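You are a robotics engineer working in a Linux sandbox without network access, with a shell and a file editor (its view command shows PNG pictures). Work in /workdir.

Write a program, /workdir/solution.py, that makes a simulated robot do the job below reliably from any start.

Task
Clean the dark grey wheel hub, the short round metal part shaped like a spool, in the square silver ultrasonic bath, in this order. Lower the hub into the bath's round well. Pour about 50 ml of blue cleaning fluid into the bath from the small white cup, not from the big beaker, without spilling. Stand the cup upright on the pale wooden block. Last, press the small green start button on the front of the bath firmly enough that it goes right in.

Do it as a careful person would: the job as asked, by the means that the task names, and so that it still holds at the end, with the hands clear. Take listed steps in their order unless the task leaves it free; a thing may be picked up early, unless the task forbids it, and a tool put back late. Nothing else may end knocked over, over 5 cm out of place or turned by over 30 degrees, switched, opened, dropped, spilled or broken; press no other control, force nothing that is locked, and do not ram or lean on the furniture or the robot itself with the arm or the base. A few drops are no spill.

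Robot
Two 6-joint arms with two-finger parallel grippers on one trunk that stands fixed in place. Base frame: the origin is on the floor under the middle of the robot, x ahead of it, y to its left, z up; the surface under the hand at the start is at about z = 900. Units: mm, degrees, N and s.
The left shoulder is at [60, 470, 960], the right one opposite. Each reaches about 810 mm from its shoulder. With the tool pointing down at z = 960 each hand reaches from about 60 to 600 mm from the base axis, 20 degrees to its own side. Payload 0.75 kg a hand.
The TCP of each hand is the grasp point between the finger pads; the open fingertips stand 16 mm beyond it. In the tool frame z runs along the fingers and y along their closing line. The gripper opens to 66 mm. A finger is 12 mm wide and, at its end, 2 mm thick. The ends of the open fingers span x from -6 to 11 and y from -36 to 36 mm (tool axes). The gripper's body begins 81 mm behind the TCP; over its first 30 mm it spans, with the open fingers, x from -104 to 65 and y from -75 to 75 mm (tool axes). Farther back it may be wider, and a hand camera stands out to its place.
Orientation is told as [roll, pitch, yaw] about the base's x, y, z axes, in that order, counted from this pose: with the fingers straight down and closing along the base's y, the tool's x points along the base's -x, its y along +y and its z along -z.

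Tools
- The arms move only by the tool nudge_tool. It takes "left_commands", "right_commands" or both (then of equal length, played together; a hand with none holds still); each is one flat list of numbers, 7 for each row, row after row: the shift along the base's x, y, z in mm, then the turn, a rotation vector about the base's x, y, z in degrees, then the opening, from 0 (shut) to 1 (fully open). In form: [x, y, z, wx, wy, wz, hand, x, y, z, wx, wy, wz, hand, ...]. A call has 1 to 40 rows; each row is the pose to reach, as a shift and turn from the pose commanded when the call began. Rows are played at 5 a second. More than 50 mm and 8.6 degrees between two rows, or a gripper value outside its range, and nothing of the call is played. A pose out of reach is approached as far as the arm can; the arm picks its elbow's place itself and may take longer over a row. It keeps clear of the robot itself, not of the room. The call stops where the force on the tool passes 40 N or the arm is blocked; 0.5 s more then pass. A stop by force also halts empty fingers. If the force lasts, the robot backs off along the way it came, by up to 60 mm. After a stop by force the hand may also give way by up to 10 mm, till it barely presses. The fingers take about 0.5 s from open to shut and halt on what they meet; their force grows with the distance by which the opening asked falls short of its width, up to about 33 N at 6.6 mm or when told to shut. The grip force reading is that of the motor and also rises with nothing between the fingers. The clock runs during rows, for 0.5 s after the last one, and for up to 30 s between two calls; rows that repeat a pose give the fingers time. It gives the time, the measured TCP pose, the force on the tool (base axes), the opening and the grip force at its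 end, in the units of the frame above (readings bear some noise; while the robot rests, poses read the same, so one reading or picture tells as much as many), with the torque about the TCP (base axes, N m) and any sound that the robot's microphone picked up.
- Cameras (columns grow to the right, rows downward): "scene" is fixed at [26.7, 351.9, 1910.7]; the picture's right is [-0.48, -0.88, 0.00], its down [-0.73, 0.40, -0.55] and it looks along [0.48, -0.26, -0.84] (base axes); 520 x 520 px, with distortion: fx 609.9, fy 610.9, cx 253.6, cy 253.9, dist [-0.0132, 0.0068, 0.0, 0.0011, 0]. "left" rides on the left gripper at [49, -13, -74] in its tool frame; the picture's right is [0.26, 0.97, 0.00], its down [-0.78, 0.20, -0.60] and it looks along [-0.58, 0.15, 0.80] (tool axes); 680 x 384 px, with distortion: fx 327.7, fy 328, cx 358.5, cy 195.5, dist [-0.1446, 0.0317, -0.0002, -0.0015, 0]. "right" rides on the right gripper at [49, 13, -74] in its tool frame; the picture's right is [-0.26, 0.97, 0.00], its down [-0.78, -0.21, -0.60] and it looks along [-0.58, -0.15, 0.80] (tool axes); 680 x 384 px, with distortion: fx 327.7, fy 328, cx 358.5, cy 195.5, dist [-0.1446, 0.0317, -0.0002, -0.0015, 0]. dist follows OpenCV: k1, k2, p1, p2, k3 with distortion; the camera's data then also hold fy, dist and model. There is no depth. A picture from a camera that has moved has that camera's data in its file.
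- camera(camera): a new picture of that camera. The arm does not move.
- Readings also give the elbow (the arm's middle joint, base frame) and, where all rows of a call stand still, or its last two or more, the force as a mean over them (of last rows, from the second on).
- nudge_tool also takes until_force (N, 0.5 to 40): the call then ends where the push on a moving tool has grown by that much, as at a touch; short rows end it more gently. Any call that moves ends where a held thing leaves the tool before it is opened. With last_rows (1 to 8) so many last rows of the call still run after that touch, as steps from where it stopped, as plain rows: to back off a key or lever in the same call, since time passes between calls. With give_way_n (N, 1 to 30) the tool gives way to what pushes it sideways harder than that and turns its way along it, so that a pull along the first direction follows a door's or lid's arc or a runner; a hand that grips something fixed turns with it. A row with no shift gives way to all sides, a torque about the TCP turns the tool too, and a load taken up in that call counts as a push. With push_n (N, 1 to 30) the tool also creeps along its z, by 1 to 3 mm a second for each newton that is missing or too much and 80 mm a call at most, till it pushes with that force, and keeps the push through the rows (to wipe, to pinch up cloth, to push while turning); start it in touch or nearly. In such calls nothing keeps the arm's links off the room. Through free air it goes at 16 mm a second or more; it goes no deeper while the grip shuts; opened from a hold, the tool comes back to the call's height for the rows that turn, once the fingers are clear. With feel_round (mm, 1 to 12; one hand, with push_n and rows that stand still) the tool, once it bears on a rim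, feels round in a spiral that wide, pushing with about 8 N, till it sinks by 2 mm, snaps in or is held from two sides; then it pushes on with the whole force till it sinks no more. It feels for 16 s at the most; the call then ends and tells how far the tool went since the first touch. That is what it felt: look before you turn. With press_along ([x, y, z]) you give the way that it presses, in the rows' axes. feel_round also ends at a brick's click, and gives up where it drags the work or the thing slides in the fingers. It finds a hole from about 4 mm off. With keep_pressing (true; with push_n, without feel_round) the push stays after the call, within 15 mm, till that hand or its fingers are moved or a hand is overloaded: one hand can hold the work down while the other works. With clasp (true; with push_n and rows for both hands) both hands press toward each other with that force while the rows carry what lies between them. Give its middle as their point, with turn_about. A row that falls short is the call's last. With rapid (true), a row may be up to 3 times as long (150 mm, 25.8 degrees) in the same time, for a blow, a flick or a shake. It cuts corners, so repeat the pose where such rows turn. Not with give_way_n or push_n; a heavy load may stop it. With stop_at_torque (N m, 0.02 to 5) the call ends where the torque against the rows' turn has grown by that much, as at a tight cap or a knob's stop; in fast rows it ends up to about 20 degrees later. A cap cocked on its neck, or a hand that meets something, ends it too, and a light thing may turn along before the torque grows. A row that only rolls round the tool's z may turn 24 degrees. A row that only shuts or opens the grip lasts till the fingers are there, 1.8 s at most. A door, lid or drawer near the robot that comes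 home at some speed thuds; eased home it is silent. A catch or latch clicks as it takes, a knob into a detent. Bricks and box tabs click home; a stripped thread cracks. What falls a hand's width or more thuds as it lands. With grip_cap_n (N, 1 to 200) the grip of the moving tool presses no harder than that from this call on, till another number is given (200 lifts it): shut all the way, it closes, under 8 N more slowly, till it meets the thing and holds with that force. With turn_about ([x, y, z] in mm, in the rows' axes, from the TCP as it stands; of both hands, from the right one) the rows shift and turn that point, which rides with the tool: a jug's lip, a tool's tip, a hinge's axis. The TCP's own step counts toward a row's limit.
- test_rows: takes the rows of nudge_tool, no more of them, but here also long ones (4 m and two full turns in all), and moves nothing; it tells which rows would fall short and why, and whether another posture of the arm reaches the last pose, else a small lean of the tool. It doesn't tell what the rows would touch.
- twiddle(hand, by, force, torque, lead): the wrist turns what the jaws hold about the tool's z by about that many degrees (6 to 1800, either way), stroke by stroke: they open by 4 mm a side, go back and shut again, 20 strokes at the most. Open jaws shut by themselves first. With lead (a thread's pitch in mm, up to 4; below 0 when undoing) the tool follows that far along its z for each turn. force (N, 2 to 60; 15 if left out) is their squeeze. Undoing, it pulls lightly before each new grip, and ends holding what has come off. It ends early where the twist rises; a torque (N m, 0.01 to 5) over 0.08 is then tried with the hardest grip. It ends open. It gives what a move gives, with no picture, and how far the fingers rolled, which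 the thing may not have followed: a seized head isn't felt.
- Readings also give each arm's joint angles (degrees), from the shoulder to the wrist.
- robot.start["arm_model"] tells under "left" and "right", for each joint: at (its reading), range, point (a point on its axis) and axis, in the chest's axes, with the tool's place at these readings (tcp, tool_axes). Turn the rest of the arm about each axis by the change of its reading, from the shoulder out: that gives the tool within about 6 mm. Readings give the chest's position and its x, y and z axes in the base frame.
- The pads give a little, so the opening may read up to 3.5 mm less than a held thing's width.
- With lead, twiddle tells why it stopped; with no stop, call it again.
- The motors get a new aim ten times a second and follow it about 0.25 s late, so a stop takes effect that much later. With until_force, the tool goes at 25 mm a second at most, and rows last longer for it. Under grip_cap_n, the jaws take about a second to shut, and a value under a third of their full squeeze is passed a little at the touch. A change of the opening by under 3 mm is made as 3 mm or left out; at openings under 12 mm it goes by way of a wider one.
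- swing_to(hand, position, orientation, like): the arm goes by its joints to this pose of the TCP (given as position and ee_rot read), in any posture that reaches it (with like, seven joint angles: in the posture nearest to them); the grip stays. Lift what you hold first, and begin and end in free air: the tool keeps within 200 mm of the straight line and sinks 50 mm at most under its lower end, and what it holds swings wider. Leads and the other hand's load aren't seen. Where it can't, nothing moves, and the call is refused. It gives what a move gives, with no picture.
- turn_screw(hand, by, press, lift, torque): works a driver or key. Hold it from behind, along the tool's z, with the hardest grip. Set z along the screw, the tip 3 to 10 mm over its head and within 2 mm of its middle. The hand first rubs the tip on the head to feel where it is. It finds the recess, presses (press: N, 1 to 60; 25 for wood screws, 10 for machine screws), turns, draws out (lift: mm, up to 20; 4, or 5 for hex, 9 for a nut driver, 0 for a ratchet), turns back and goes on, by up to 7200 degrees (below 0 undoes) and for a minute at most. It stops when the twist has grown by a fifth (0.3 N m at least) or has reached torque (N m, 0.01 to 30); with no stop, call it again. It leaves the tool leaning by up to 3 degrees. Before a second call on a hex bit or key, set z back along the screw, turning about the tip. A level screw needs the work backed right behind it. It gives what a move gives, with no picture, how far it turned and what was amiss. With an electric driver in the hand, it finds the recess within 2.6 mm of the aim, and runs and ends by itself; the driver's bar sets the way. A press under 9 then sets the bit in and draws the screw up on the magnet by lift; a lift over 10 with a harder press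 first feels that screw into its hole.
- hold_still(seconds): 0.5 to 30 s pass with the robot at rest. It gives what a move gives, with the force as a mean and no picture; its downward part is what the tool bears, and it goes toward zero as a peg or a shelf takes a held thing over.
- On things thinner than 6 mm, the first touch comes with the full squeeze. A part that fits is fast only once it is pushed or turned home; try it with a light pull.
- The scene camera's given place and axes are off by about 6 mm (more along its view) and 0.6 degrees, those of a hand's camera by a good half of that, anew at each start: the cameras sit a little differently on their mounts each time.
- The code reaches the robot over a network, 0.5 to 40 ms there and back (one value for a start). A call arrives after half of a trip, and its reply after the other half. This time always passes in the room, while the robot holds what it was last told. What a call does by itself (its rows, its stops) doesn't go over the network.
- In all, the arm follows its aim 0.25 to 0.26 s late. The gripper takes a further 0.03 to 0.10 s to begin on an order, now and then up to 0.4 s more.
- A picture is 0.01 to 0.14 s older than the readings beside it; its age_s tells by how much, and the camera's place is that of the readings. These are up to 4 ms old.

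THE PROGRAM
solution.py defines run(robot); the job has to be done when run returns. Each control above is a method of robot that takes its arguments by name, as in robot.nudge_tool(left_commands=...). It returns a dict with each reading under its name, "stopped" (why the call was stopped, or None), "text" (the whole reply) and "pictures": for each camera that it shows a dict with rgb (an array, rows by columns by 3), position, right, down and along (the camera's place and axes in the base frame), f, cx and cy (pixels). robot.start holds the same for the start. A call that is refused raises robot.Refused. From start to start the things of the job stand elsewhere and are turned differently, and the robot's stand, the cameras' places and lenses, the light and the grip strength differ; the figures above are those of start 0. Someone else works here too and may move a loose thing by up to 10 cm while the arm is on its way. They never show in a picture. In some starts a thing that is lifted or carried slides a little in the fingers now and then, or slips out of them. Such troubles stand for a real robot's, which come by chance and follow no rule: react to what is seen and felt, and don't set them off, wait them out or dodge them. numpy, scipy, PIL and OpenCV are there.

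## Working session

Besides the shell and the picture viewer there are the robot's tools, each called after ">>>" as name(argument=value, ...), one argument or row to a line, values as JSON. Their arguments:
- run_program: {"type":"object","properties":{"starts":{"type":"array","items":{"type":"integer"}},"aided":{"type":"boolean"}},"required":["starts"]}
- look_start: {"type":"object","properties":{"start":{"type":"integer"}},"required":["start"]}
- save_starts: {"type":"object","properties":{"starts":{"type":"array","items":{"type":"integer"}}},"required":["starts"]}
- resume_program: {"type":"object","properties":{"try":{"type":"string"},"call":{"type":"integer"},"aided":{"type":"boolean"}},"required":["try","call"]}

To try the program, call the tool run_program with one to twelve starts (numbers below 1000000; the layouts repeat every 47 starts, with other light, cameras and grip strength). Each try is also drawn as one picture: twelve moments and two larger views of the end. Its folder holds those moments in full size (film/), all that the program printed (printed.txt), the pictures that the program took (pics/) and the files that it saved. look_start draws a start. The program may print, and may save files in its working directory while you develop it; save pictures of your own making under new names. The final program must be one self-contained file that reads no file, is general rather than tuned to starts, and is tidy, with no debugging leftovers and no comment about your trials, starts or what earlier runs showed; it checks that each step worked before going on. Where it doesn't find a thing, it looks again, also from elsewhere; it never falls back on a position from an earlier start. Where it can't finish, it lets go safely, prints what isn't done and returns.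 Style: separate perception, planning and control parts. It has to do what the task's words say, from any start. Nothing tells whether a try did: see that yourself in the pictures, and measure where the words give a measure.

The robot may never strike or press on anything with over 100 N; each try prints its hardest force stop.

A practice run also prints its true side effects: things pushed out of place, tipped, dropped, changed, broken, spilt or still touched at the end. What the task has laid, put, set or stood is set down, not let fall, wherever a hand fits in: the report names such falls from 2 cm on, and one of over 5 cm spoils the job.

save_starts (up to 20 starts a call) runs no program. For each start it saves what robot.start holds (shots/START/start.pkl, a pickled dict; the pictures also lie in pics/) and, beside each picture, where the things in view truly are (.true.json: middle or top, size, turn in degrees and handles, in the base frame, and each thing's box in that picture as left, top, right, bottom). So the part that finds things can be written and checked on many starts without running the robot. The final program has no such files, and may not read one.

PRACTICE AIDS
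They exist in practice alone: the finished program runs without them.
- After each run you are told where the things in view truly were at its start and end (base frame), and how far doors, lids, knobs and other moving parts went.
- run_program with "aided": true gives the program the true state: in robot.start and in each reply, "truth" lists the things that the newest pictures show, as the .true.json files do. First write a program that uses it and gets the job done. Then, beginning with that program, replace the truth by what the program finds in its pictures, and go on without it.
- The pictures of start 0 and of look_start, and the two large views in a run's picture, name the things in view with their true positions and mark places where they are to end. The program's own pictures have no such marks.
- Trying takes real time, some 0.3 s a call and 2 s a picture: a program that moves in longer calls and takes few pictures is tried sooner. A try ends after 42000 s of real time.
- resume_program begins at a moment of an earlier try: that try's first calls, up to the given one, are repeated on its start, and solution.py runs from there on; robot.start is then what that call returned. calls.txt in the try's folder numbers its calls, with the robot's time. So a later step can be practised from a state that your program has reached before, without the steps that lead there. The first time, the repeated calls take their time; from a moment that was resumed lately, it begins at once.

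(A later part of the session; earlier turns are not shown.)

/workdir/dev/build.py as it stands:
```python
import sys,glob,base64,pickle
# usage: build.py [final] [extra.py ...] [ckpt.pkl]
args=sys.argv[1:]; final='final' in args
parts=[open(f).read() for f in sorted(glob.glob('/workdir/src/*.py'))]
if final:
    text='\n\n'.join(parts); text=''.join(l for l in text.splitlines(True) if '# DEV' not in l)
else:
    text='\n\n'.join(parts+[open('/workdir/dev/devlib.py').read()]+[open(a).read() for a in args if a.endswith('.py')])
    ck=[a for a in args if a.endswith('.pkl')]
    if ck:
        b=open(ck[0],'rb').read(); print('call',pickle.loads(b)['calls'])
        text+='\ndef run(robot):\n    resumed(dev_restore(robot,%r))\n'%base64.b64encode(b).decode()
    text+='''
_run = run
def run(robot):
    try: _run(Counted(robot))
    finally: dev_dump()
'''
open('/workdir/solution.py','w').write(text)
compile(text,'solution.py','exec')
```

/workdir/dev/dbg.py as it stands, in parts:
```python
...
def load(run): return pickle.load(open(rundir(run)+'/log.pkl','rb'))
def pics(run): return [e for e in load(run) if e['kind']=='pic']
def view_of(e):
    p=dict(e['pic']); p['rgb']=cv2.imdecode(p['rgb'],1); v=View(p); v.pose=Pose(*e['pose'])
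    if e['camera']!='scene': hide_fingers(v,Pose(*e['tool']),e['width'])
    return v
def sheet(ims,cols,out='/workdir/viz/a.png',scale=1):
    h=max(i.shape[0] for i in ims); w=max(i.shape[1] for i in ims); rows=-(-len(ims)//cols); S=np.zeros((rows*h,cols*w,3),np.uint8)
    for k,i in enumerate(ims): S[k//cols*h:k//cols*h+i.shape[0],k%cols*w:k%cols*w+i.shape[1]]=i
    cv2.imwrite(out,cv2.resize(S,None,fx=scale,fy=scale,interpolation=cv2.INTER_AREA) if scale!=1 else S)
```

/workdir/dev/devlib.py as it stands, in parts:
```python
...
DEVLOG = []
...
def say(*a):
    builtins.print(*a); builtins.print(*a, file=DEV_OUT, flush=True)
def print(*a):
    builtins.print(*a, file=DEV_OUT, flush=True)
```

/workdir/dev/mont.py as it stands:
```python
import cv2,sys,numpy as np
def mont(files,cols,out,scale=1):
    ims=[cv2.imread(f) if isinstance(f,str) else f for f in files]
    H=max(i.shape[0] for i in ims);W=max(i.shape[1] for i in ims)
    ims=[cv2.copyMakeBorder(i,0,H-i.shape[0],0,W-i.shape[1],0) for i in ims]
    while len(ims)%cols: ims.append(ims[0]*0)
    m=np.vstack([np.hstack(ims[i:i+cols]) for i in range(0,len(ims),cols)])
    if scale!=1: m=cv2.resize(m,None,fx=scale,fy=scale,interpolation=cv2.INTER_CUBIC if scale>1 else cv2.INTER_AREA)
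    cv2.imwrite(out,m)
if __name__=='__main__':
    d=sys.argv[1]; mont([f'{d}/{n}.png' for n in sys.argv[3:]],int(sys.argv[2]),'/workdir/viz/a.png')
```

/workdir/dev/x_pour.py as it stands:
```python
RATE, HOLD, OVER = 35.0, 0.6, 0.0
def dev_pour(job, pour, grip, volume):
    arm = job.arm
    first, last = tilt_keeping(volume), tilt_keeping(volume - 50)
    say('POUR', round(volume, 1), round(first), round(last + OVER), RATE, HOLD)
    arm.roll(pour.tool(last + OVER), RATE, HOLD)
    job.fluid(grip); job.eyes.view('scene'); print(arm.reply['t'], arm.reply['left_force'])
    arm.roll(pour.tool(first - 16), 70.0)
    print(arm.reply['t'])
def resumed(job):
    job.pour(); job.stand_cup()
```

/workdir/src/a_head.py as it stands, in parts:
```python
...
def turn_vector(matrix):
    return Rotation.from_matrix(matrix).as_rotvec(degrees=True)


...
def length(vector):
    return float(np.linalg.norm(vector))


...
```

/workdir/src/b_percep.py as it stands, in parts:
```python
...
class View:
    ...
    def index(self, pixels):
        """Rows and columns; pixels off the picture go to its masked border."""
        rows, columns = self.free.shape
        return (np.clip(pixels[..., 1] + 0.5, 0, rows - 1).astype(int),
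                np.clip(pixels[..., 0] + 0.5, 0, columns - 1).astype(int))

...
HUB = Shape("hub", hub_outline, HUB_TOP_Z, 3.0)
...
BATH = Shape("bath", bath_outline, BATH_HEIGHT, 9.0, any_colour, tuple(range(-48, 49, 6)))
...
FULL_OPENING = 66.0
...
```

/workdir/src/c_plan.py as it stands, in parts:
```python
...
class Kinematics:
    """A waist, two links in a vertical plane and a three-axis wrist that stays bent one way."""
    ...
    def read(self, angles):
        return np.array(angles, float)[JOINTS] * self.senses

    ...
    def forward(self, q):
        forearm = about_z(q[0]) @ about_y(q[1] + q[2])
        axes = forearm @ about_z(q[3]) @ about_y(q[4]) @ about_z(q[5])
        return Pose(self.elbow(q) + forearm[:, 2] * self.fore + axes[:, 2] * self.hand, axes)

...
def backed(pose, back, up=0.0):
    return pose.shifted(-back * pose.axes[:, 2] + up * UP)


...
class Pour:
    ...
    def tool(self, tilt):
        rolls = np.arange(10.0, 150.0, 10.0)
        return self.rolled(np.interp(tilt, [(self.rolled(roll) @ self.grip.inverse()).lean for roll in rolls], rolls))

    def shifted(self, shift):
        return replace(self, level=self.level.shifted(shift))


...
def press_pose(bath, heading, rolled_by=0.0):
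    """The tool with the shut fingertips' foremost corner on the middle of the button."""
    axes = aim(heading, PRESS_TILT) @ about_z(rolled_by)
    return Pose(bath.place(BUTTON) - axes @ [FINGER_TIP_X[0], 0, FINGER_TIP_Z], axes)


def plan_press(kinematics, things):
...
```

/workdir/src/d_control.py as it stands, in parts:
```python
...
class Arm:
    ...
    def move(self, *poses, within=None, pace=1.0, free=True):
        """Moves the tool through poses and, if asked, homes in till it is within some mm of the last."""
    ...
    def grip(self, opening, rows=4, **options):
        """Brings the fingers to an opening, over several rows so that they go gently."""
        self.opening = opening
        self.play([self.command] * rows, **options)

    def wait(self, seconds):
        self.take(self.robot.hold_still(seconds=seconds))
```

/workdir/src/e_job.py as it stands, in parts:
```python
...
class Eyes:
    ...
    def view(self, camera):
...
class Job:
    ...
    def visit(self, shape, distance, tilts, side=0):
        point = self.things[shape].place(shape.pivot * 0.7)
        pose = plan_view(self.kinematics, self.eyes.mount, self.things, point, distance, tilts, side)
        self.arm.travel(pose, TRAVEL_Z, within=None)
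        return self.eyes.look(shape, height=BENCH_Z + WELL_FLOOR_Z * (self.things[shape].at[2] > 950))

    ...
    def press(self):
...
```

View /workdir/viz/a.png

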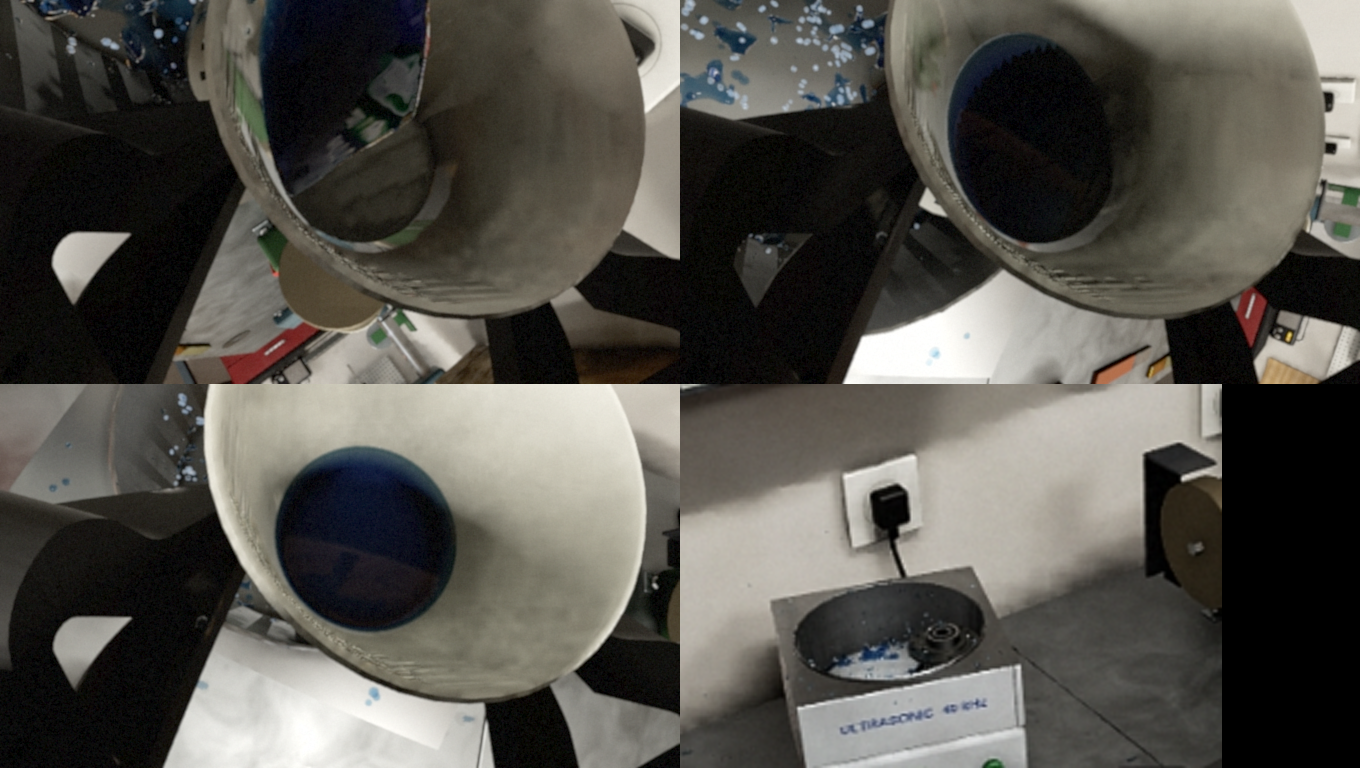

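```bash
cd /workdir && cat > dev/mvs.py <<'E'
# mvs.py run t0 t1
exec(open('/workdir/dev/dbg.py').read())
s0=pickle.load(open('/workdir/shots/0/start.pkl','rb')); K=Kinematics(s0,'left')
for e in load(sys.argv[1]):
    if e['kind']=='move' and e['side']=='left' and float(sys.argv[2])<=e['reply']['t']<=float(sys.argv[3]):
        r=e['reply']; T=K.forward(e['q']+e['offsets']); C=K.forward(e['cmd'][-1]+e['offsets'])
        print(r['t'],len(e['cmd']),'at',T.at.round(0),'cmd-at',(C.at-T.at).round(0),'q',e['q'].round(0),'lead',(e['cmd'][-1]-e['q']).round(1),'F',r.get('left_force'),'w',r['left_width'],(r['stopped'] or '')[:22],r.get('heard') or '')
E
python3 dev/mvs.py 11.1 28 68; grep -v offsets runs/011_start1/out.txt | cut -c1-150 | sed -n 14,30p
```

```text
29.9 7 at [279. 210. 994.] cmd-at [ 1. -3. 18.] q [-50. -17. 124.   1.  48.  -0.] lead [-0.1 -1.8 -1.1 -0.2  0.   0.2] F [2.6, 0.0, -14.3] w 31.3  
34.7 21 at [ 472.  263. 1143.] cmd-at [ 1.  1. 10.] q [-24.   4.  72.  -6.  79.  16.] lead [ 0.2 -0.3 -1.2 -0.3  0.2 -0.2] F [-18.5, 6.8, -16.9] w 31.3  
37.1 9 at [ 571.  212. 1129.] cmd-at [-3.  0. 13.] q [-25.  35.  27.  -5.  94.  12.] lead [ 0.  -1.  -0.3 -0.3 -0.2 -0. ] F [-28.9, 13.0, -21.6] w 31.3  
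38.4 12 at [ 571.  209. 1113.] cmd-at [ -7.   2. -35.] q [-25.  35.  31.  -6.  92.  13.] lead [  0.  -10.6  26.3  -0.7 -19.6   2.4] F [-30.0, 14.4, -21.0] w 31.3 stopped in row 4 (left 
39.4 6 at [ 571.  208. 1101.] cmd-at [ -7.   3. -35.] q [-25.  33.  37.  -6.  88.  14.] lead [  0.   -8.9  22.9  -0.6 -18.    2. ] F [-28.8, 13.8, -20.2] w 31.3 stopped in row 3 (left 
41.6 4 at [ 571.  208. 1101.] cmd-at [ 0. -0.  1.] q [-25.  33.  37.  -6.  88.  14.] lead [ 0.  -0.2  0.3  0.  -0.3  0. ] F [-8.6, 3.6, -5.8] w 44.3  
45.9 19 at [ 566.  210. 1148.] cmd-at [-1.  0. -4.] q [-25.  35.  25.  -6.  94.  12.] lead [ 0.  -1.2  2.9 -0.1 -1.3  0.2] F [-25.4, 11.7, -17.7] w 44.3  
51.5 25 at [ 546.  220. 1173.] cmd-at [-8.  4. 13.] q [-29.  22.  43.   7.  83.  87.] lead [-0.7 -3.7  4.2  1.8 -2.8 -0.6] F [17.1, -7.7, 7.9] w 65.9  
57.0 25 at [ 514.  234. 1205.] cmd-at [-7.  6.  8.] q [-35.  10.  58.  20.  75. 155.] lead [-0.3 -4.2  5.9  1.7 -5.  -1.6] F [20.1, -13.7, 16.3] w 65.9  
63.4 27 at [ 438.  -71. 1036.] cmd-at [-2.  3. 23.] q [-60.  38.  48.  22.  56. 149.] lead [-0.3 -3.9  4.6  2.6 -4.6 -2.9] F [17.9, -31.3, 6.4] w 65.9  
65.2 24 at [ 440.  -72. 1108.] cmd-at [-116.  249.  -65.] q [-60.  47.  17.  19.  75. 156.] lead [  2.  -63.6 105.8  19.  -38.7 -29.5] F [-9.2, 16.8, -6.1] w 65.9  
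67.6 22 at [ 433.  -54. 1133.] cmd-at [-48. 123.  12.] q [-60.  36.  35.  22.  67. 151.] lead [  1.9 -32.5  48.2   5.  -15.8  -8.6] F [-14.0, 26.8, -16.1] w 65.9 stopped in row 10 (lef 
  off [ 1.1 -1.2  0.8]
width 31.3
 p6 left hub held at [276.9 212.7 900.2] lean 0.4 sup 0.87 view 0.80 true [276.0, 215.0, 922.0] err [ 1. -2.  0.]
 p7 left hub held at [277.  212.3 931.1] lean 0.7 sup 0.88 view 0.79 true [276.0, 214.0, 953.0] err [ 1. -2.  1.]
width 31.3 [ 1.63709437 -1.94433553 63.81268607] 0.7430491741969807
 p8 left hub held at [ 470.7  265.4 1079.5] lean 0.5 sup 0.88 view 0.80 true [470.0, 268.0, 1103.0] err [ 1. -3. -0.]
 p8 left bath  at [583.1 246.2 897.1] lean 0.2 sup 0.88 view 0.31 true [581.0, 247.0, 970.0] err [ 2. -1. -3.]
  !! 38.4 {'stopped': 'stopped in row 4 (left hand): the force on the tool passed its limit at 40 N (the readings are from after the stop); the comman
  !! 39.4 {'stopped': 'stopped in row 3 (left hand): the force on the tool passed its limit at 40 N (the readings are from after the stop); the comman
borne True
 p9 left hub first at [ 567.7  206.6 1037.1] lean 1.8 sup 0.29 view 1.00 true [560.0, 214.0, 996.0] err [ 8. -7. 63.]
 p9 left hub  at [560.8 210.6 974.4] lean 0.6 sup 0.90 view 1.00 true [560.0, 214.0, 996.0] err [ 1. -3.  0.]
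 p10 left bath  at [586.2 245.7 903.6] lean 0.3 sup 0.70 view 0.84 true [581.0, 247.0, 970.0] err [ 5. -1.  4.]
 p11 left block  at [ 477.8 -120.5  900. ] lean 0.9 sup 0.97 view 0.86 true [477.0, -117.0, 917.0] err [ 1. -3. -0.]
  !! 65.2 {'left hand out of reach, approached as far as the arm can': 'row 6 (row 6: the arm is stretched; short by 9.0 mm and 0.0 degrees)'}
  !! 67.6 {'stopped': 'stopped in row 10 (left hand): the force on the tool passed its limit at 40 N (the readings are from after the stop); the comma
 p12 left cup first at [368.6 143.4 900. ] lean 0.0 sup 0.00 view 0.00 true [373.0, 142.0, 935.0] err [-4.  1. -0.]
```

```bash
cd /workdir && python3 - <<'E'
exec(open('/workdir/dev/dbg.py').read())
P=pics('11.2'); ims=[]
ims.append((255*(view_of(P[27]).rgb[...,::-1]/255)**.7).astype('uint8'))
ims.append(cv2.resize(view_of(P[28]).rgb[170:520,0:520,::-1].astype('uint8'),(570,384),interpolation=cv2.INTER_CUBIC))
f=sorted(glob.glob('runs/010_start0/film/*'))[-1]; ims.append(cv2.resize(cv2.imread(f),(384,384),interpolation=cv2.INTER_AREA))
ims.append((255*(view_of(pics('10.0')[-1]).rgb[...,::-1]/255)**.7).astype('uint8'))
sheet(ims,2)
E
```

```text
(no output)
```

View /workdir/viz/a.png

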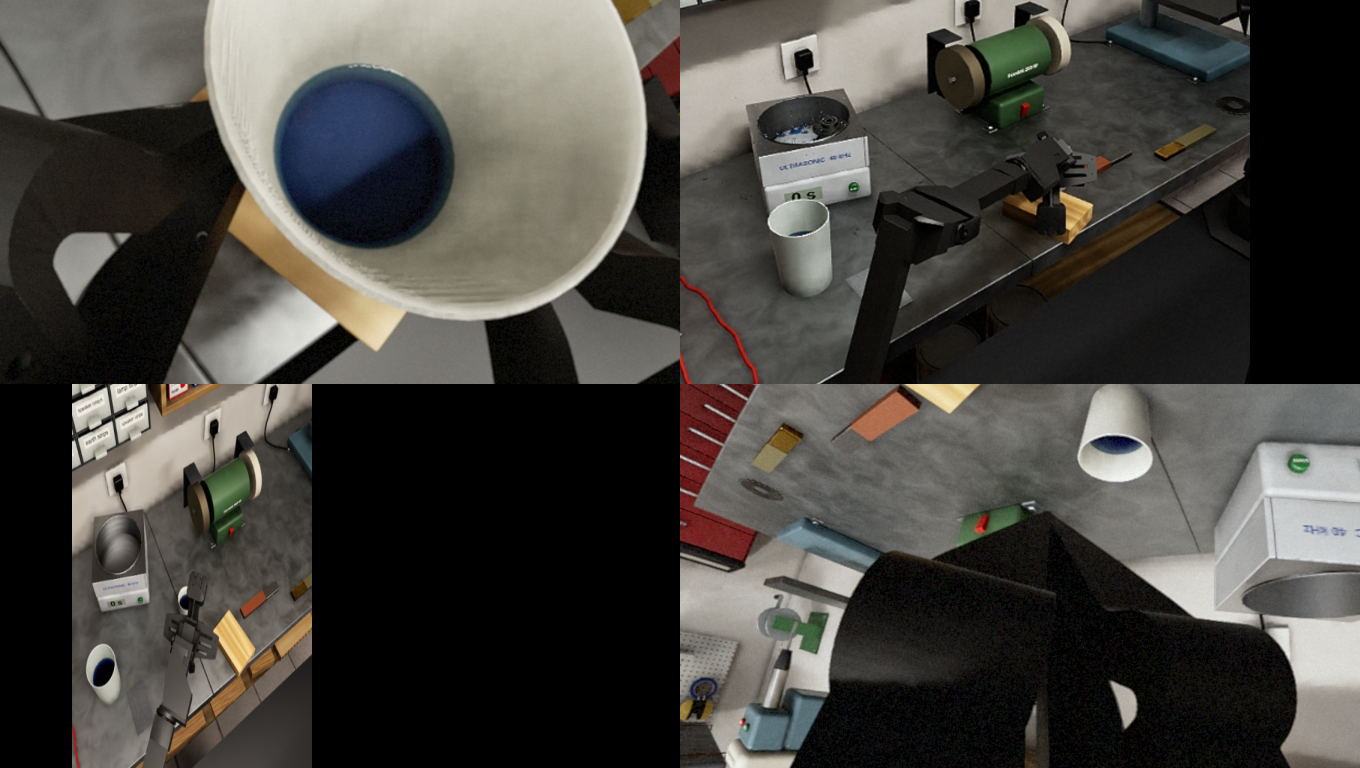

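```bash
cd /workdir && cat > dev/force.py <<'E'
exec(open('/workdir/dev/dbg.py').read())
s0=pickle.load(open('/workdir/shots/0/start.pkl','rb')); K=Kinematics(s0,'left')
print(K.upper,K.fore,K.hand,K.crank,K.limits.T)
def jac(q):
    T=K.forward(q); J=[]
    for e in np.eye(6):
        U=K.forward(q+e*0.01); J.append(np.r_[(U.at-T.at)/1000,np.radians(turn_vector(U.axes@T.axes.T))]/np.radians(0.01))
    return np.array(J).T
import matplotlib; matplotlib.use('Agg'); import matplotlib.pyplot as plt
fig,ax=plt.subplots(2,3,figsize=(15,8))
for run in sys.argv[1:]:
    R=[]
    for e in load(run):
        if e['kind']=='move' and e['side']=='left' and not e['reply']['stopped'] and 'left_force' in e['reply']:
            r=e['reply']; F=np.array(r.get('left_mean force') or r['left_force']); M=np.array(r['left_wrist_torque'])
            tau=jac(e['q']).T@np.r_[F,M]; R.append(np.r_[e['q'],e['cmd'][-1]-e['q'],tau,length(F)])
    R=np.array(R); R=R[np.abs(R[:,6:12]).max(1)<4]
    ax[0,0].plot(R[:,2],R[:,-1],'.',label=run); ax[0,1].plot(R[:,7],R[:,13],'.'); ax[0,2].plot(R[:,8],R[:,14],'.'); ax[1,0].plot(R[:,2],R[:,13],'.'); ax[1,1].plot(R[:,2],R[:,14],'.'); ax[1,2].plot(R[:,10],R[:,16],'.')
for a,t in zip(ax.ravel(),('|F| vs q2','tau1 vs lead1','tau2 vs lead2','tau1 vs q2','tau2 vs q2','tau4 vs lead4')): a.set_title(t); a.grid()
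ax[0,0].legend(); plt.tight_layout(); plt.savefig('/workdir/viz/a.png',dpi=85)
E
python3 dev/force.py 7.0 11.1 11.2 10.3
```

```text
305.88027069427017 300.00623326857726 199.70445663529895 11.221929538577225 [[-175.         -104.           11.22192954 -175.            0.         -175.        ]
 [ 175.           70.          178.          175.          126.          175.        ]]Traceback (most recent call last):
  File "/workdir/dev/force.py", line 9, in <module>
    import matplotlib; matplotlib.use('Agg'); import matplotlib.pyplot as plt
    ^^^^^^^^^^^^^^^^^
ModuleNotFoundError: No module named 'matplotlib'
```

```bash
cd /workdir && python3 - <<'E'
s=open('dev/force.py').read()
s=s[:s.index('import matplotlib')]+'''
def data(run):
    R=[]
    for e in load(run):
        if e['kind']=='move' and e['side']=='left' and not e['reply']['stopped'] and 'left_force' in e['reply']:
            r=e['reply']; F=np.array(r.get('left_mean force') or r['left_force']); M=np.array(r['left_wrist_torque'])
            tau=jac(e['q']).T@np.r_[F,M]; R.append(np.r_[e['q'],e['cmd'][-1]-e['q'],tau,length(F),r['t']])
    R=np.array(R); return R[np.abs(R[:,6:12]).max(1)<4]
if __name__=='__main__':
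  for run in sys.argv[1:]:
    R=data(run); print(run,len(R))
    for lo,hi in ((15,30),(30,40),(40,50),(50,60),(60,80),(80,100),(100,140)):
        m=(R[:,2]>=lo)&(R[:,2]<hi)
        if m.any(): print('  q2',lo,hi,'n',m.sum(),'Fmax %.0f'%R[m,18].max(),'tau1 %.1f %.1f'%(R[m,13].min(),R[m,13].max()),'tau2 %.1f %.1f'%(R[m,14].min(),R[m,14].max()),'tau4 %.2f %.2f'%(R[m,16].min(),R[m,16].max()),'lead1 %.1f %.1f lead2 %.1f %.1f'%(R[m,7].min(),R[m,7].max(),R[m,8].min(),R[m,8].max()))
'''
open('dev/force.py','w').write(s)
E
python3 dev/force.py 7.0 11.1 11.2 10.3
```

```text
305.88027069427017 300.00623326857726 199.70445663529895 11.221929538577225 [[-175.         -104.           11.22192954 -175.            0.         -175.        ]
 [ 175.           70.          178.          175.          126.          175.        ]]
7.0 76
  q2 15 30 n 16 Fmax 37 tau1 -5.3 7.0 tau2 -7.3 7.1 tau4 -6.39 6.30 lead1 -3.7 -0.1 lead2 -2.7 3.3
  q2 30 40 n 2 Fmax 25 tau1 -2.1 -0.7 tau2 -4.5 -3.8 tau4 -4.21 -3.82 lead1 -2.7 -2.5 lead2 -0.3 -0.1
  q2 40 50 n 2 Fmax 36 tau1 -0.4 0.2 tau2 -5.6 -5.3 tau4 -4.64 -4.44 lead1 -3.9 -3.8 lead2 -0.1 0.2
  q2 50 60 n 6 Fmax 34 tau1 -0.1 3.7 tau2 -5.6 -1.1 tau4 -4.95 -1.62 lead1 -3.5 -2.5 lead2 -0.6 -0.1
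  q2 60 80 n 5 Fmax 23 tau1 -0.1 3.5 tau2 -5.2 7.7 tau4 -3.88 4.81 lead1 -2.8 -0.2 lead2 -2.5 0.3
  q2 80 100 n 27 Fmax 19 tau1 -4.8 5.8 tau2 -4.5 5.5 tau4 -2.25 2.47 lead1 -3.0 0.1 lead2 -1.3 0.5
  q2 100 140 n 18 Fmax 16 tau1 -3.7 4.4 tau2 -4.6 5.4 tau4 -2.60 2.57 lead1 -3.0 0.1 lead2 -1.2 0.2
11.1 36
  q2 15 30 n 2 Fmax 38 tau1 4.4 6.5 tau2 6.5 8.4 tau4 6.19 7.10 lead1 -1.2 -1.0 lead2 -0.3 2.9
  q2 30 40 n 1 Fmax 11 tau1 1.8 1.8 tau2 2.5 2.5 tau4 1.81 1.81 lead1 -0.2 -0.2 lead2 0.3 0.3
  q2 60 80 n 8 Fmax 28 tau1 -1.8 4.3 tau2 -6.0 8.1 tau4 -4.34 4.54 lead1 -2.1 0.1 lead2 -1.2 2.0
  q2 80 100 n 1 Fmax 4 tau1 -1.1 -1.1 tau2 -0.7 -0.7 tau4 0.36 0.36 lead1 0.1 0.1 lead2 -0.2 -0.2
  q2 100 140 n 24 Fmax 17 tau1 -2.7 4.9 tau2 -5.1 5.7 tau4 -2.60 2.58 lead1 -1.8 1.8 lead2 -1.2 0.7
11.2 61
  q2 15 30 n 11 Fmax 35 tau1 -5.8 6.1 tau2 -6.7 7.6 tau4 -5.61 6.32 lead1 -3.3 0.1 lead2 -3.2 1.7
  q2 30 40 n 3 Fmax 34 tau1 -2.7 4.4 tau2 -4.1 7.1 tau4 -3.21 5.97 lead1 -1.3 -0.6 lead2 -0.6 0.1
  q2 40 50 n 2 Fmax 33 tau1 -1.9 -1.9 tau2 -6.5 -4.5 tau4 -5.53 -3.45 lead1 -2.7 -2.0 lead2 -0.1 0.3
  q2 50 60 n 2 Fmax 32 tau1 -1.3 2.1 tau2 -6.3 5.6 tau4 -5.39 3.88 lead1 -2.7 -0.0 lead2 -1.1 -0.4
  q2 60 80 n 20 Fmax 25 tau1 -3.1 5.9 tau2 -5.4 7.1 tau4 -4.16 4.37 lead1 -2.9 -0.2 lead2 -1.6 0.3
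  q2 80 100 n 14 Fmax 21 tau1 -5.2 5.1 tau2 -5.0 5.2 tau4 -2.80 2.91 lead1 -2.7 0.1 lead2 -0.7 0.3
  q2 100 140 n 9 Fmax 13 tau1 -3.7 4.9 tau2 -3.8 4.5 tau4 -0.97 2.49 lead1 -2.2 0.2 lead2 -1.1 0.4
10.3 27
  q2 50 60 n 1 Fmax 20 tau1 1.7 1.7 tau2 4.8 4.8 tau4 3.67 3.67 lead1 -0.5 -0.5 lead2 -0.3 -0.3
  q2 60 80 n 8 Fmax 21 tau1 -0.2 3.2 tau2 -5.4 7.0 tau4 -4.14 4.27 lead1 -2.8 -0.4 lead2 -1.1 -0.0
  q2 80 100 n 1 Fmax 14 tau1 0.1 0.1 tau2 -3.7 -3.7 tau4 -2.51 -2.51 lead1 -1.3 -1.3 lead2 -0.0 -0.0
  q2 100 140 n 17 Fmax 18 tau1 -2.9 6.1 tau2 -4.8 4.4 tau4 -2.78 2.62 lead1 -2.7 0.0 lead2 -1.0 0.3
```

```bash
cd /workdir && cat > dev/x_press.py <<'E'
def resumed(job):
    arm, things = job.arm, job.things
    job.press()
    heading = plan_press(job.kinematics, things); inward = things[BATH].axes[:, 0]
    touch = press_pose(things[BATH], heading)
    arm.move(touch.shifted(-8 * inward), within=1.5)
    job.eyes.view('left')
    for depth in (-3, 1, 4, 7, 10, 13, 16, 20, 24, 28):
        done = arm.move(touch.shifted(depth * inward), free=False)
        r = arm.reply
        say(depth, things[BATH].axes.T.dot(arm.tool.at - touch.at).round(1), things[BATH].axes.T.dot(r['left_force']).round(0), r.get('heard'), r['stopped'], arm.q.round(0))
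        job.eyes.view('left')
        say('   ', [t.get('now') for t in DEVLOG[-1]['truth'] if 'start button' in t['name']])
        if not done: break
    arm.move(touch.shifted(-25 * inward), free=False); say(arm.reply.get('heard'))
    arm.grip(FULL_OPENING)
    arm.move(backed(touch.shifted(-25 * inward), 70, 20)); job.eyes.view('left')
    job.visit(BATH, 330, (20, 10, 30)); job.eyes.view('scene')
E
python3 dev/build.py dev/x_pour.py dev/x_press.py runs/011_start2/ckpt_press.pkl; tail -3 runs/011_start2/calls.txt
```

```text
call 94
92 156.5 s nudge_tool
93 158.4 s nudge_tool
94 158.4 s camera
```

>>> resume_program(
  try="011_start2",
  call=94,
  aided=true,
)

```text
start 2: the program ran to its end; ended at 203 s after 38 calls; force stops 0; side effects: spilled 8 ml or g; something was spilt; picture: runs/012_start2/film.png
truly, at the start (base frame, mm): wheel hub with a proud bearing middle [304.0, 142.0, 922.0], turned -8.0 degrees; ultrasonic bath middle [670.0, 187.0, 970.0], turned -108.0 degrees; degreaser cup middle [496.0, -6.0, 935.0], turned 54.0 degrees; pine offcut middle [287.0, -102.0, 917.0], turned -165.0 degrees; ultrasonic bath start button middle [549.0, 157.0, 935.0], slid to -0.0 (shut 0.0, open 4.0); tarnished brass strip middle [279.0, -515.0, 906.0], turned 90.0 degrees; red charger clip middle [438.0, 560.0, 946.0], turned 90.0 degrees; beaker of cleaning fluid middle [418.0, 330.0, 965.0], turned 90.0 degrees; red charger lead middle [401.0, 515.0, 908.0]; black charger clip middle [438.0, 640.0, 946.0], turned 90.0 degrees; rusty steel bar middle [338.0, -300.0, 906.0], turned -90.0 degrees; oily rag middle [320.0, 244.0, 902.0], its own corners [[375.0, 217.0, 901.0], [373.0, 217.0, 903.0], [265.0, 219.0, 903.0],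 [266.0, 219.0, 901.0]], 72% lying open; black charger lead middle [401.0, 685.0, 908.0]; car charger dial middle [597.0, 558.0, 975.0], turned to 0.0 degrees (shut 0.0, open 140.0); greasy sprocket middle [310.0, -750.0, 901.0], turned 90.0 degrees; bench polisher switch middle [565.0, -300.0, 934.0], turned to -14.0 degrees (shut -14.0, open 14.0)
truly, at the end (base frame, mm): wheel hub with a proud bearing middle [671.0, 133.0, 996.0], turned 21.0 degrees; ultrasonic bath middle [685.0, 177.0, 970.0], turned -103.0 degrees; degreaser cup middle [285.0, -104.0, 969.0], turned 34.0 degrees; pine offcut middle [287.0, -102.0, 917.0], turned -165.0 degrees; ultrasonic bath start button middle [567.0, 137.0, 935.0], slid to -0.0 (shut 0.0, open 4.0); beaker of cleaning fluid middle [418.0, 330.0, 965.0], turned 90.0 degrees; hub bearing middle [671.0, 133.0, 1024.0], slid to 0.0 (shut 0.0, open 9.0); tarnished brass strip middle [279.0, -515.0, 906.0], turned 90.0 degrees; greasy sprocket middle [310.0, -750.0, 901.0], turned 90.0 degrees; bell strips drawer middle [767.0, 278.0, 1323.0], slid to 0.0 (shut 0.0, open 115.0); earth strips drawer middle [767.0, 162.0, 1323.0], slid to 0.0 (shut 0.0, open 115.0); oily rag middle [320.0, 244.0, 902.0], its own corners [[375.0, 217.0, 901.0], [373.0, 217.0, 903.0], [265.0, 219.0, 903.0], [266.0, 219.0, 901.0]], 72% lying open; trailer strips drawer middle [767.0, 392.0, 1323.0], slid to 0.0 (shut 0.0, open 115.0); earth relays drawer middle [767.0, 278.0, 1395.0], slid to 0.0 (shut 0.0, open 115.0); speaker relays drawer middle [767.0, 162.0, 1395.0], slid to 0.0 (shut 0.0, open 115.0); speaker strips drawer middle [767.0, 48.0, 1323.0], slid to 0.0 (shut 0.0, open 115.0)
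truly, parts that move: ultrasonic bath start button slides from 0 (shut) to 4 (open) mm: -0 at the start, -0 to 4 on the way, -0 at the end; car charger dial turns from 0 (shut) to 140 (open) degrees: 0 at the start, 0 to 0 on the way, 0 at the end; bench polisher switch turns from -14 (shut) to 14 (open) degrees: -14 at the start, -14 to -14 on the way, -14 at the end; wire wheel and mop turns from 0 (shut) to 360 (open) degrees: 0 at the start, 0 to 0 on the way, 0 at the end; drill chuck turns from 0 (shut) to 360 (open) degrees: 0 at the start, 0 to 0 on the way, 0 at the end; drill quill slides from 0 (shut) to 60 (open) mm: -0 at the start, -0 to -0 on the way, -0 at the end; pillar drill on button slides from 0 (shut) to 4 (open) mm: -0 at the start, -0 to -0 on the way, -0 at the end; hub bearing slides from 0 (shut) to 9 (open) mm: 0 at the start, 0 to 0 on the way, 0 at the end
-3 [-3.1 -0.5  0.2] [-13.   6.   2.] None None [-42.  20. 104.  81.  24. -96.]
    [-0.0]
1 [ 0.2 -0.4 -2.9] [-17.   5.   2.] None None [-42.  21. 103.  81.  24. -95.]
    [1.1]
4 [ 2.2 -1.8 -3.5] [-18.   5.   2.] click None [-42.  22. 102.  80.  24. -94.]
    [2.9]
7 [ 4.8 -1.7 -4. ] [-20.   6.   3.] None None [-42.  22. 102.  80.  24. -94.]
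    [4.0]
10 [ 7.2 -1.9 -3.4] [-21.   5.   3.] None None [-41.  22. 101.  79.  24. -93.]
    [4.0]
13 [10.1 -1.6 -3.5] [-22.   4.   1.] None None [-41.  23. 100.  78.  24. -92.]
    [4.0]
16 [12.8 -2.3 -4.2] [-22.   5.   3.] None None [-41.  23. 100.  78.  24. -92.]
    [4.0]
20 [16.5 -2.3 -5.8] [-23.   6.   3.] None None [-41.  24.  99.  77.  24. -91.]
    [4.0]
24 [21.2 -2.6 -4.8] [-21.   5.   2.] None None [-41.  25.  98.  76.  24. -89.]
    [4.0]
28 [25.4 -3.  -3.5] [-22.   4.   4.] None None [-40.  25.  96.  75.  24. -88.]
    [4.0]
None
```

```bash
cd /workdir && python3 - <<'E'
exec(open('/workdir/dev/dbg.py').read())
P=pics('12.2'); print(len(P),[p['camera'] for p in P]); ims=[]
for i in (0,1,2,len(P)-3,len(P)-2):
    ims.append((255*(view_of(P[i]).rgb[...,::-1]/255)**.7).astype('uint8'))
ims.append(cv2.resize(view_of(P[-1]).rgb[200:400,0:354,::-1].astype('uint8'),(680,384),interpolation=cv2.INTER_CUBIC))
sheet(ims,2)
E
head -12 runs/012_start2/out.txt | cut -c1-160
```

```text
18 ['left', 'left', 'left', 'left', 'left', 'left', 'left', 'left', 'left', 'left', 'left', 'left', 'left', 'left', 'left', 'left', 'left', 'scene']
 p0 left bath  at [668.9 179.  901.3] lean 0.5 sup 0.85 view 0.83 true [670.0, 187.0, 970.0] err [-1. -8.  1.]
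   offsets [ 0.  -0.1 -0.4 -0.2  0.7 -2.1] now [669.9 183.2 900.6] 0.2
 p1 left bath  at [672.7 188.8 901.1] lean 0.3 sup 0.86 view 0.88 true [670.0, 187.0, 970.0] err [3. 2. 1.]
   offsets [ 0.  -0.1 -0.4 -0.2  0.6 -2.4] now [672.3 188.5 900.5] 0.1
-3 [-3.1 -0.5  0.2] [-13.   6.   2.] None None [-42.  20. 104.  81.  24. -96.]
    [-0.0]
1 [ 0.2 -0.4 -2.9] [-17.   5.   2.] None None [-42.  21. 103.  81.  24. -95.]
    [1.1]
4 [ 2.2 -1.8 -3.5] [-18.   5.   2.] click None [-42.  22. 102.  80.  24. -94.]
    [2.9]
7 [ 4.8 -1.7 -4. ] [-20.   6.   3.] None None [-42.  22. 102.  80.  24. -94.]
    [4.0]
```

View /workdir/viz/a.png

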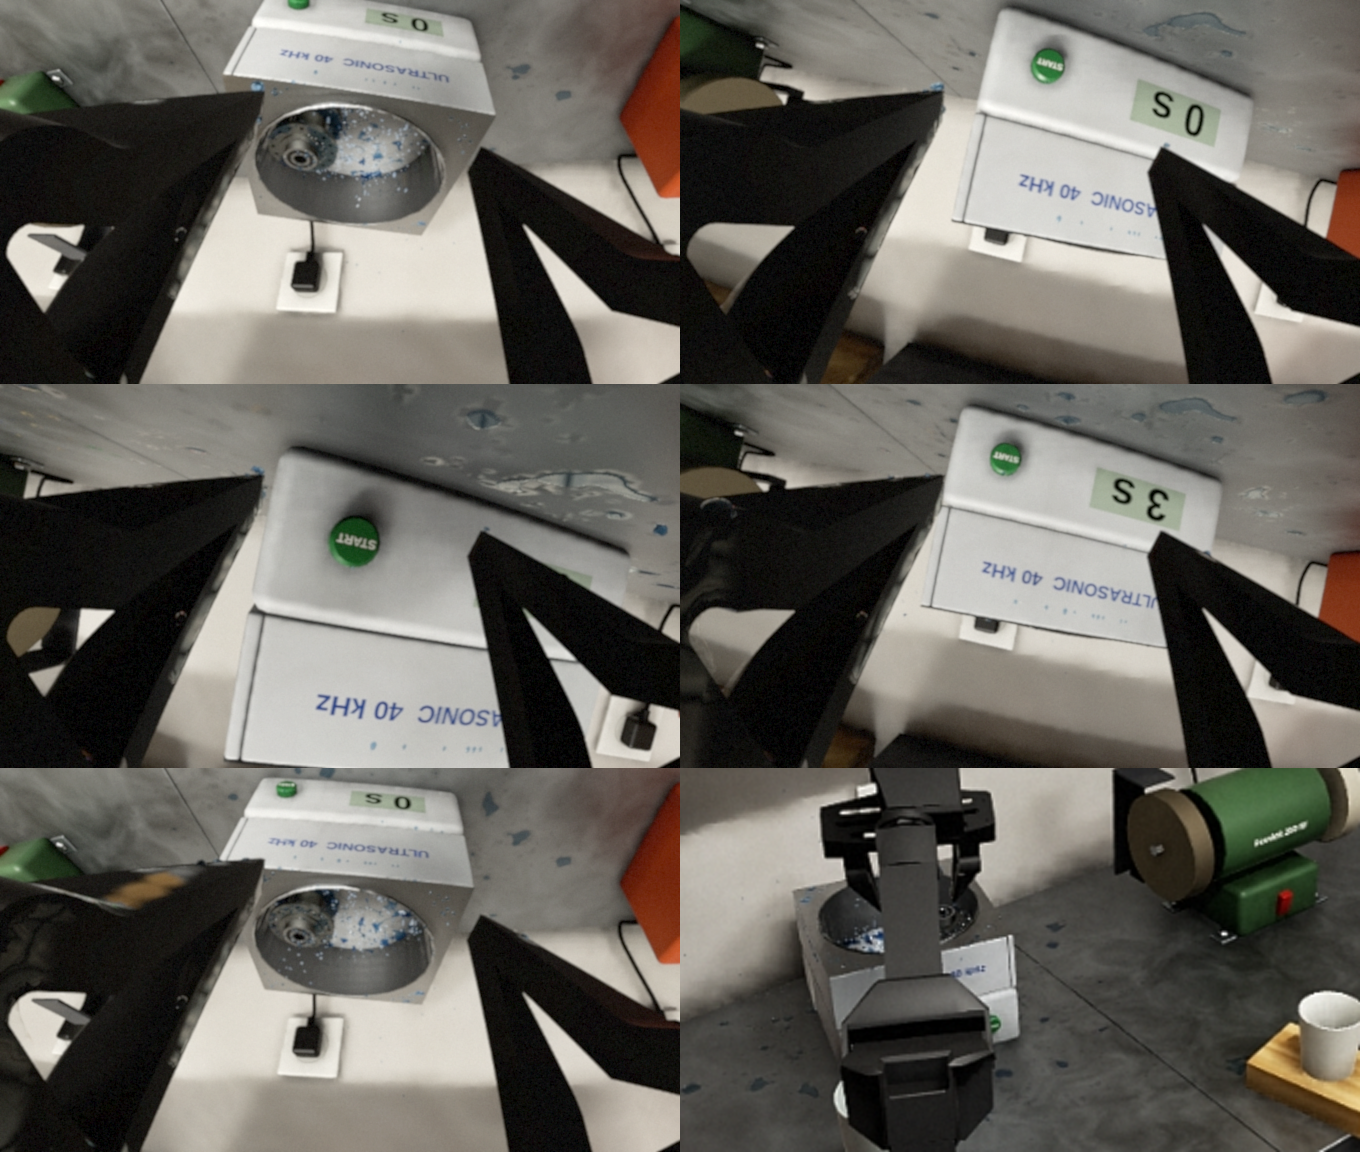

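```bash
cd /workdir && ls runs/012_start2/film runs/012_start2/pics | head -30; python3 - <<'E'
exec(open('/workdir/dev/dbg.py').read())
fs=sorted(glob.glob('runs/011_start2/film/*'))[-4:]+sorted(glob.glob('runs/012_start2/film/*'))[::2]+sorted(glob.glob('runs/012_start2/film/*'))[-1:]
ims=[]
for f in fs:
    im=cv2.imread(f); print(f,im.shape); h,w=im.shape[:2]; x0=(w-h)//2; s=h/520
    c=im[int(215*s):int(400*s),x0:x0+int(240*s)]; c=(255*(c/255)**.7).astype('uint8'); c=cv2.resize(c,(440,340),interpolation=cv2.INTER_CUBIC); cv2.putText(c,f[5:8]+' '+f.split('_')[-1],(5,20),0,.7,(0,255,255),2); ims.append(c)
sheet(ims,3)
E
```

```text
runs/012_start2/film:
00_0s.png
01_22s.png
02_34s.png
03_51s.png
04_63s.png
05_82s.png
06_94s.png
07_113s.png
08_136s.png
09_166s.png
10_187s.png
11_203s.png

runs/012_start2/pics:
117_left.json
117_left.png
121_left.json
121_left.png
124_left.json
124_left.png
126_left.json
126_left.png
128_left.json
128_left.png
130_left.json
130_left.png
132_left.json
132_left.png
134_left.json
runs/011_start2/film/08_113s.png (400, 640, 3)
runs/011_start2/film/09_128s.png (400, 640, 3)
runs/011_start2/film/10_144s.png (400, 640, 3)
runs/011_start2/film/11_158s.png (400, 640, 3)
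runs/012_start2/film/00_0s.png (400, 640, 3)
runs/012_start2/film/02_34s.png (400, 640, 3)
runs/012_start2/film/04_63s.png (400, 640, 3)
runs/012_start2/film/06_94s.png (400, 640, 3)
runs/012_start2/film/08_136s.png (400, 640, 3)
runs/012_start2/film/10_187s.png (400, 640, 3)
runs/012_start2/film/11_203s.png (400, 640, 3)
```

View /workdir/viz/a.png

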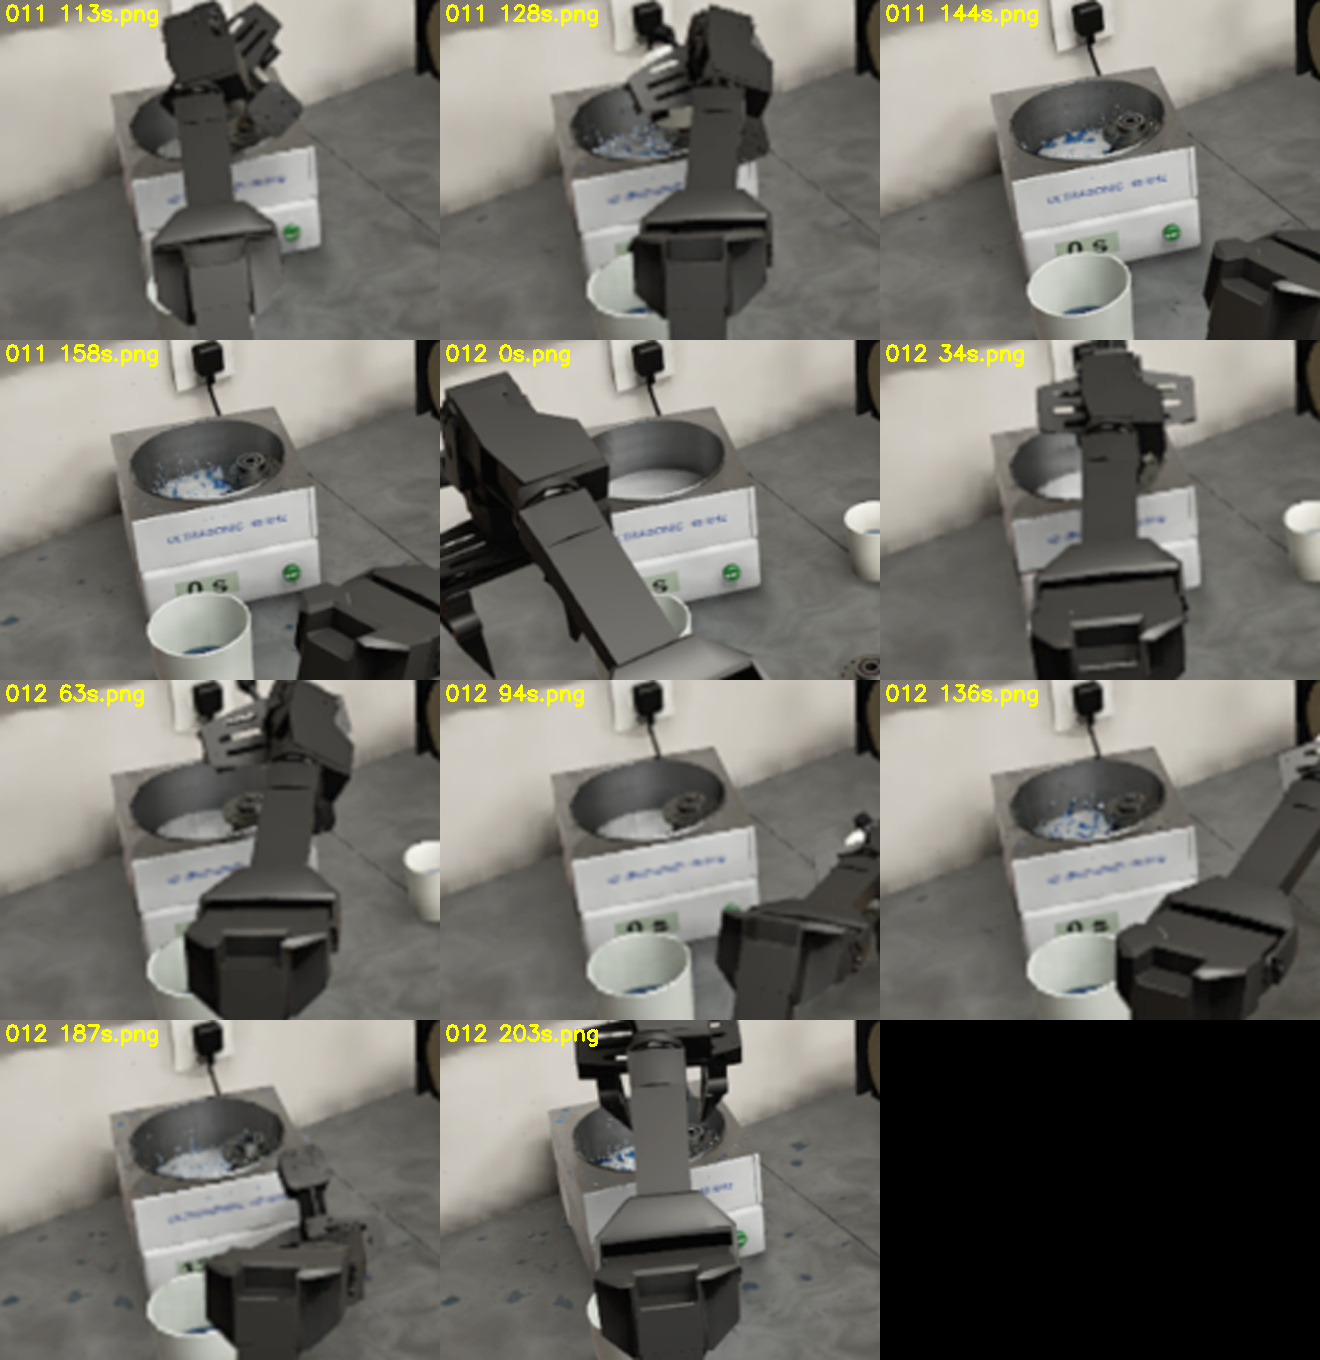

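```bash
cd /workdir && cat > dev/x_watch.py <<'E'
def resumed(job):
    arm, things = job.arm, job.things
    job.visit(HUB, 210, (45, 55, 65, 75), job.side)
    for k in range(6):
        job.eyes.view('left'); arm.wait(0.5)
    say(arm.reply['t'])
E
python3 dev/build.py dev/x_pour.py dev/x_watch.py runs/011_start2/ckpt_press.pkl
```

```text
call 94
```

>>> resume_program(
  try="011_start2",
  call=94,
  aided=true,
)

```text
start 2: the program ran to its end; ended at 172 s after 14 calls; force stops 0; side effects: none; picture: runs/013_start2/film.png
truly, at the start (base frame, mm): wheel hub with a proud bearing middle [304.0, 142.0, 922.0], turned -8.0 degrees; ultrasonic bath middle [670.0, 187.0, 970.0], turned -108.0 degrees; degreaser cup middle [496.0, -6.0, 935.0], turned 54.0 degrees; pine offcut middle [287.0, -102.0, 917.0], turned -165.0 degrees; ultrasonic bath start button middle [549.0, 157.0, 935.0], slid to -0.0 (shut 0.0, open 4.0); tarnished brass strip middle [279.0, -515.0, 906.0], turned 90.0 degrees; red charger clip middle [438.0, 560.0, 946.0], turned 90.0 degrees; beaker of cleaning fluid middle [418.0, 330.0, 965.0], turned 90.0 degrees; red charger lead middle [401.0, 515.0, 908.0]; black charger clip middle [438.0, 640.0, 946.0], turned 90.0 degrees; rusty steel bar middle [338.0, -300.0, 906.0], turned -90.0 degrees; oily rag middle [320.0, 244.0, 902.0], its own corners [[375.0, 217.0, 901.0], [373.0, 217.0, 903.0], [265.0, 219.0, 903.0], [266.0, 219.0, 901.0]], 72% lying open; black charger lead middle [401.0, 685.0, 908.0]; car charger dial middle [597.0, 558.0, 975.0], turned to 0.0 degrees (shut 0.0, open 140.0); greasy sprocket middle [310.0, -750.0, 901.0], turned 90.0 degrees; bench polisher switch middle [565.0,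 -300.0, 934.0], turned to -14.0 degrees (shut -14.0, open 14.0)
truly, at the end (base frame, mm): wheel hub with a proud bearing middle [653.0, 142.0, 996.0], turned 17.0 degrees; ultrasonic bath middle [670.0, 187.0, 970.0], turned -108.0 degrees; degreaser cup middle [285.0, -104.0, 969.0], turned 34.0 degrees; pine offcut middle [287.0, -102.0, 917.0], turned -165.0 degrees; hub bearing middle [653.0, 142.0, 1024.0], slid to 0.0 (shut 0.0, open 9.0); ultrasonic bath plug middle [837.0, 100.0, 1080.0], turned -90.0 degrees; earth strips drawer middle [767.0, 162.0, 1323.0], slid to 0.0 (shut 0.0, open 115.0); speaker strips drawer middle [767.0, 48.0, 1323.0], slid to 0.0 (shut 0.0, open 115.0); bell strips drawer middle [767.0, 278.0, 1323.0], slid to 0.0 (shut 0.0, open 115.0); tarnished brass strip middle [279.0, -515.0, 906.0], turned 90.0 degrees; greasy sprocket middle [310.0, -750.0, 901.0], turned 90.0 degrees; ultrasonic bath cord middle [820.0, 124.0, 938.0]; beaker of cleaning fluid middle [418.0, 330.0, 965.0], turned 90.0 degrees; speaker relays drawer middle [767.0, 162.0, 1395.0], slid to 0.0 (shut 0.0, open 115.0); lamp strips drawer middle [767.0, 48.0, 1395.0], slid to 0.0 (shut 0.0, open 115.0); earth relays drawer middle [767.0, 278.0, 1395.0], slid to 0.0 (shut 0.0, open 115.0)
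truly, parts that move: ultrasonic bath start button slides from 0 (shut) to 4 (open) mm: -0 at the start, -0 to -0 on the way, -0 at the end; car charger dial turns from 0 (shut) to 140 (open) degrees: 0 at the start, 0 to 0 on the way, 0 at the end; bench polisher switch turns from -14 (shut) to 14 (open) degrees: -14 at the start, -14 to -14 on the way, -14 at the end; drill chuck turns from 0 (shut) to 360 (open) degrees: 0 at the start, 0 to 0 on the way, 0 at the end; drill quill slides from 0 (shut) to 60 (open) mm: -0 at the start, -0 to -0 on the way, -0 at the end; pillar drill on button slides from 0 (shut) to 4 (open) mm: -0 at the start, -0 to -0 on the way, -0 at the end; wire wheel and mop turns from 0 (shut) to 360 (open) degrees: 0 at the start, 0 to 0 on the way, 0 at the end; hub bearing slides from 0 (shut) to 9 (open) mm: 0 at the start, 0 to 0 on the way, 0 at the end
171.9
```

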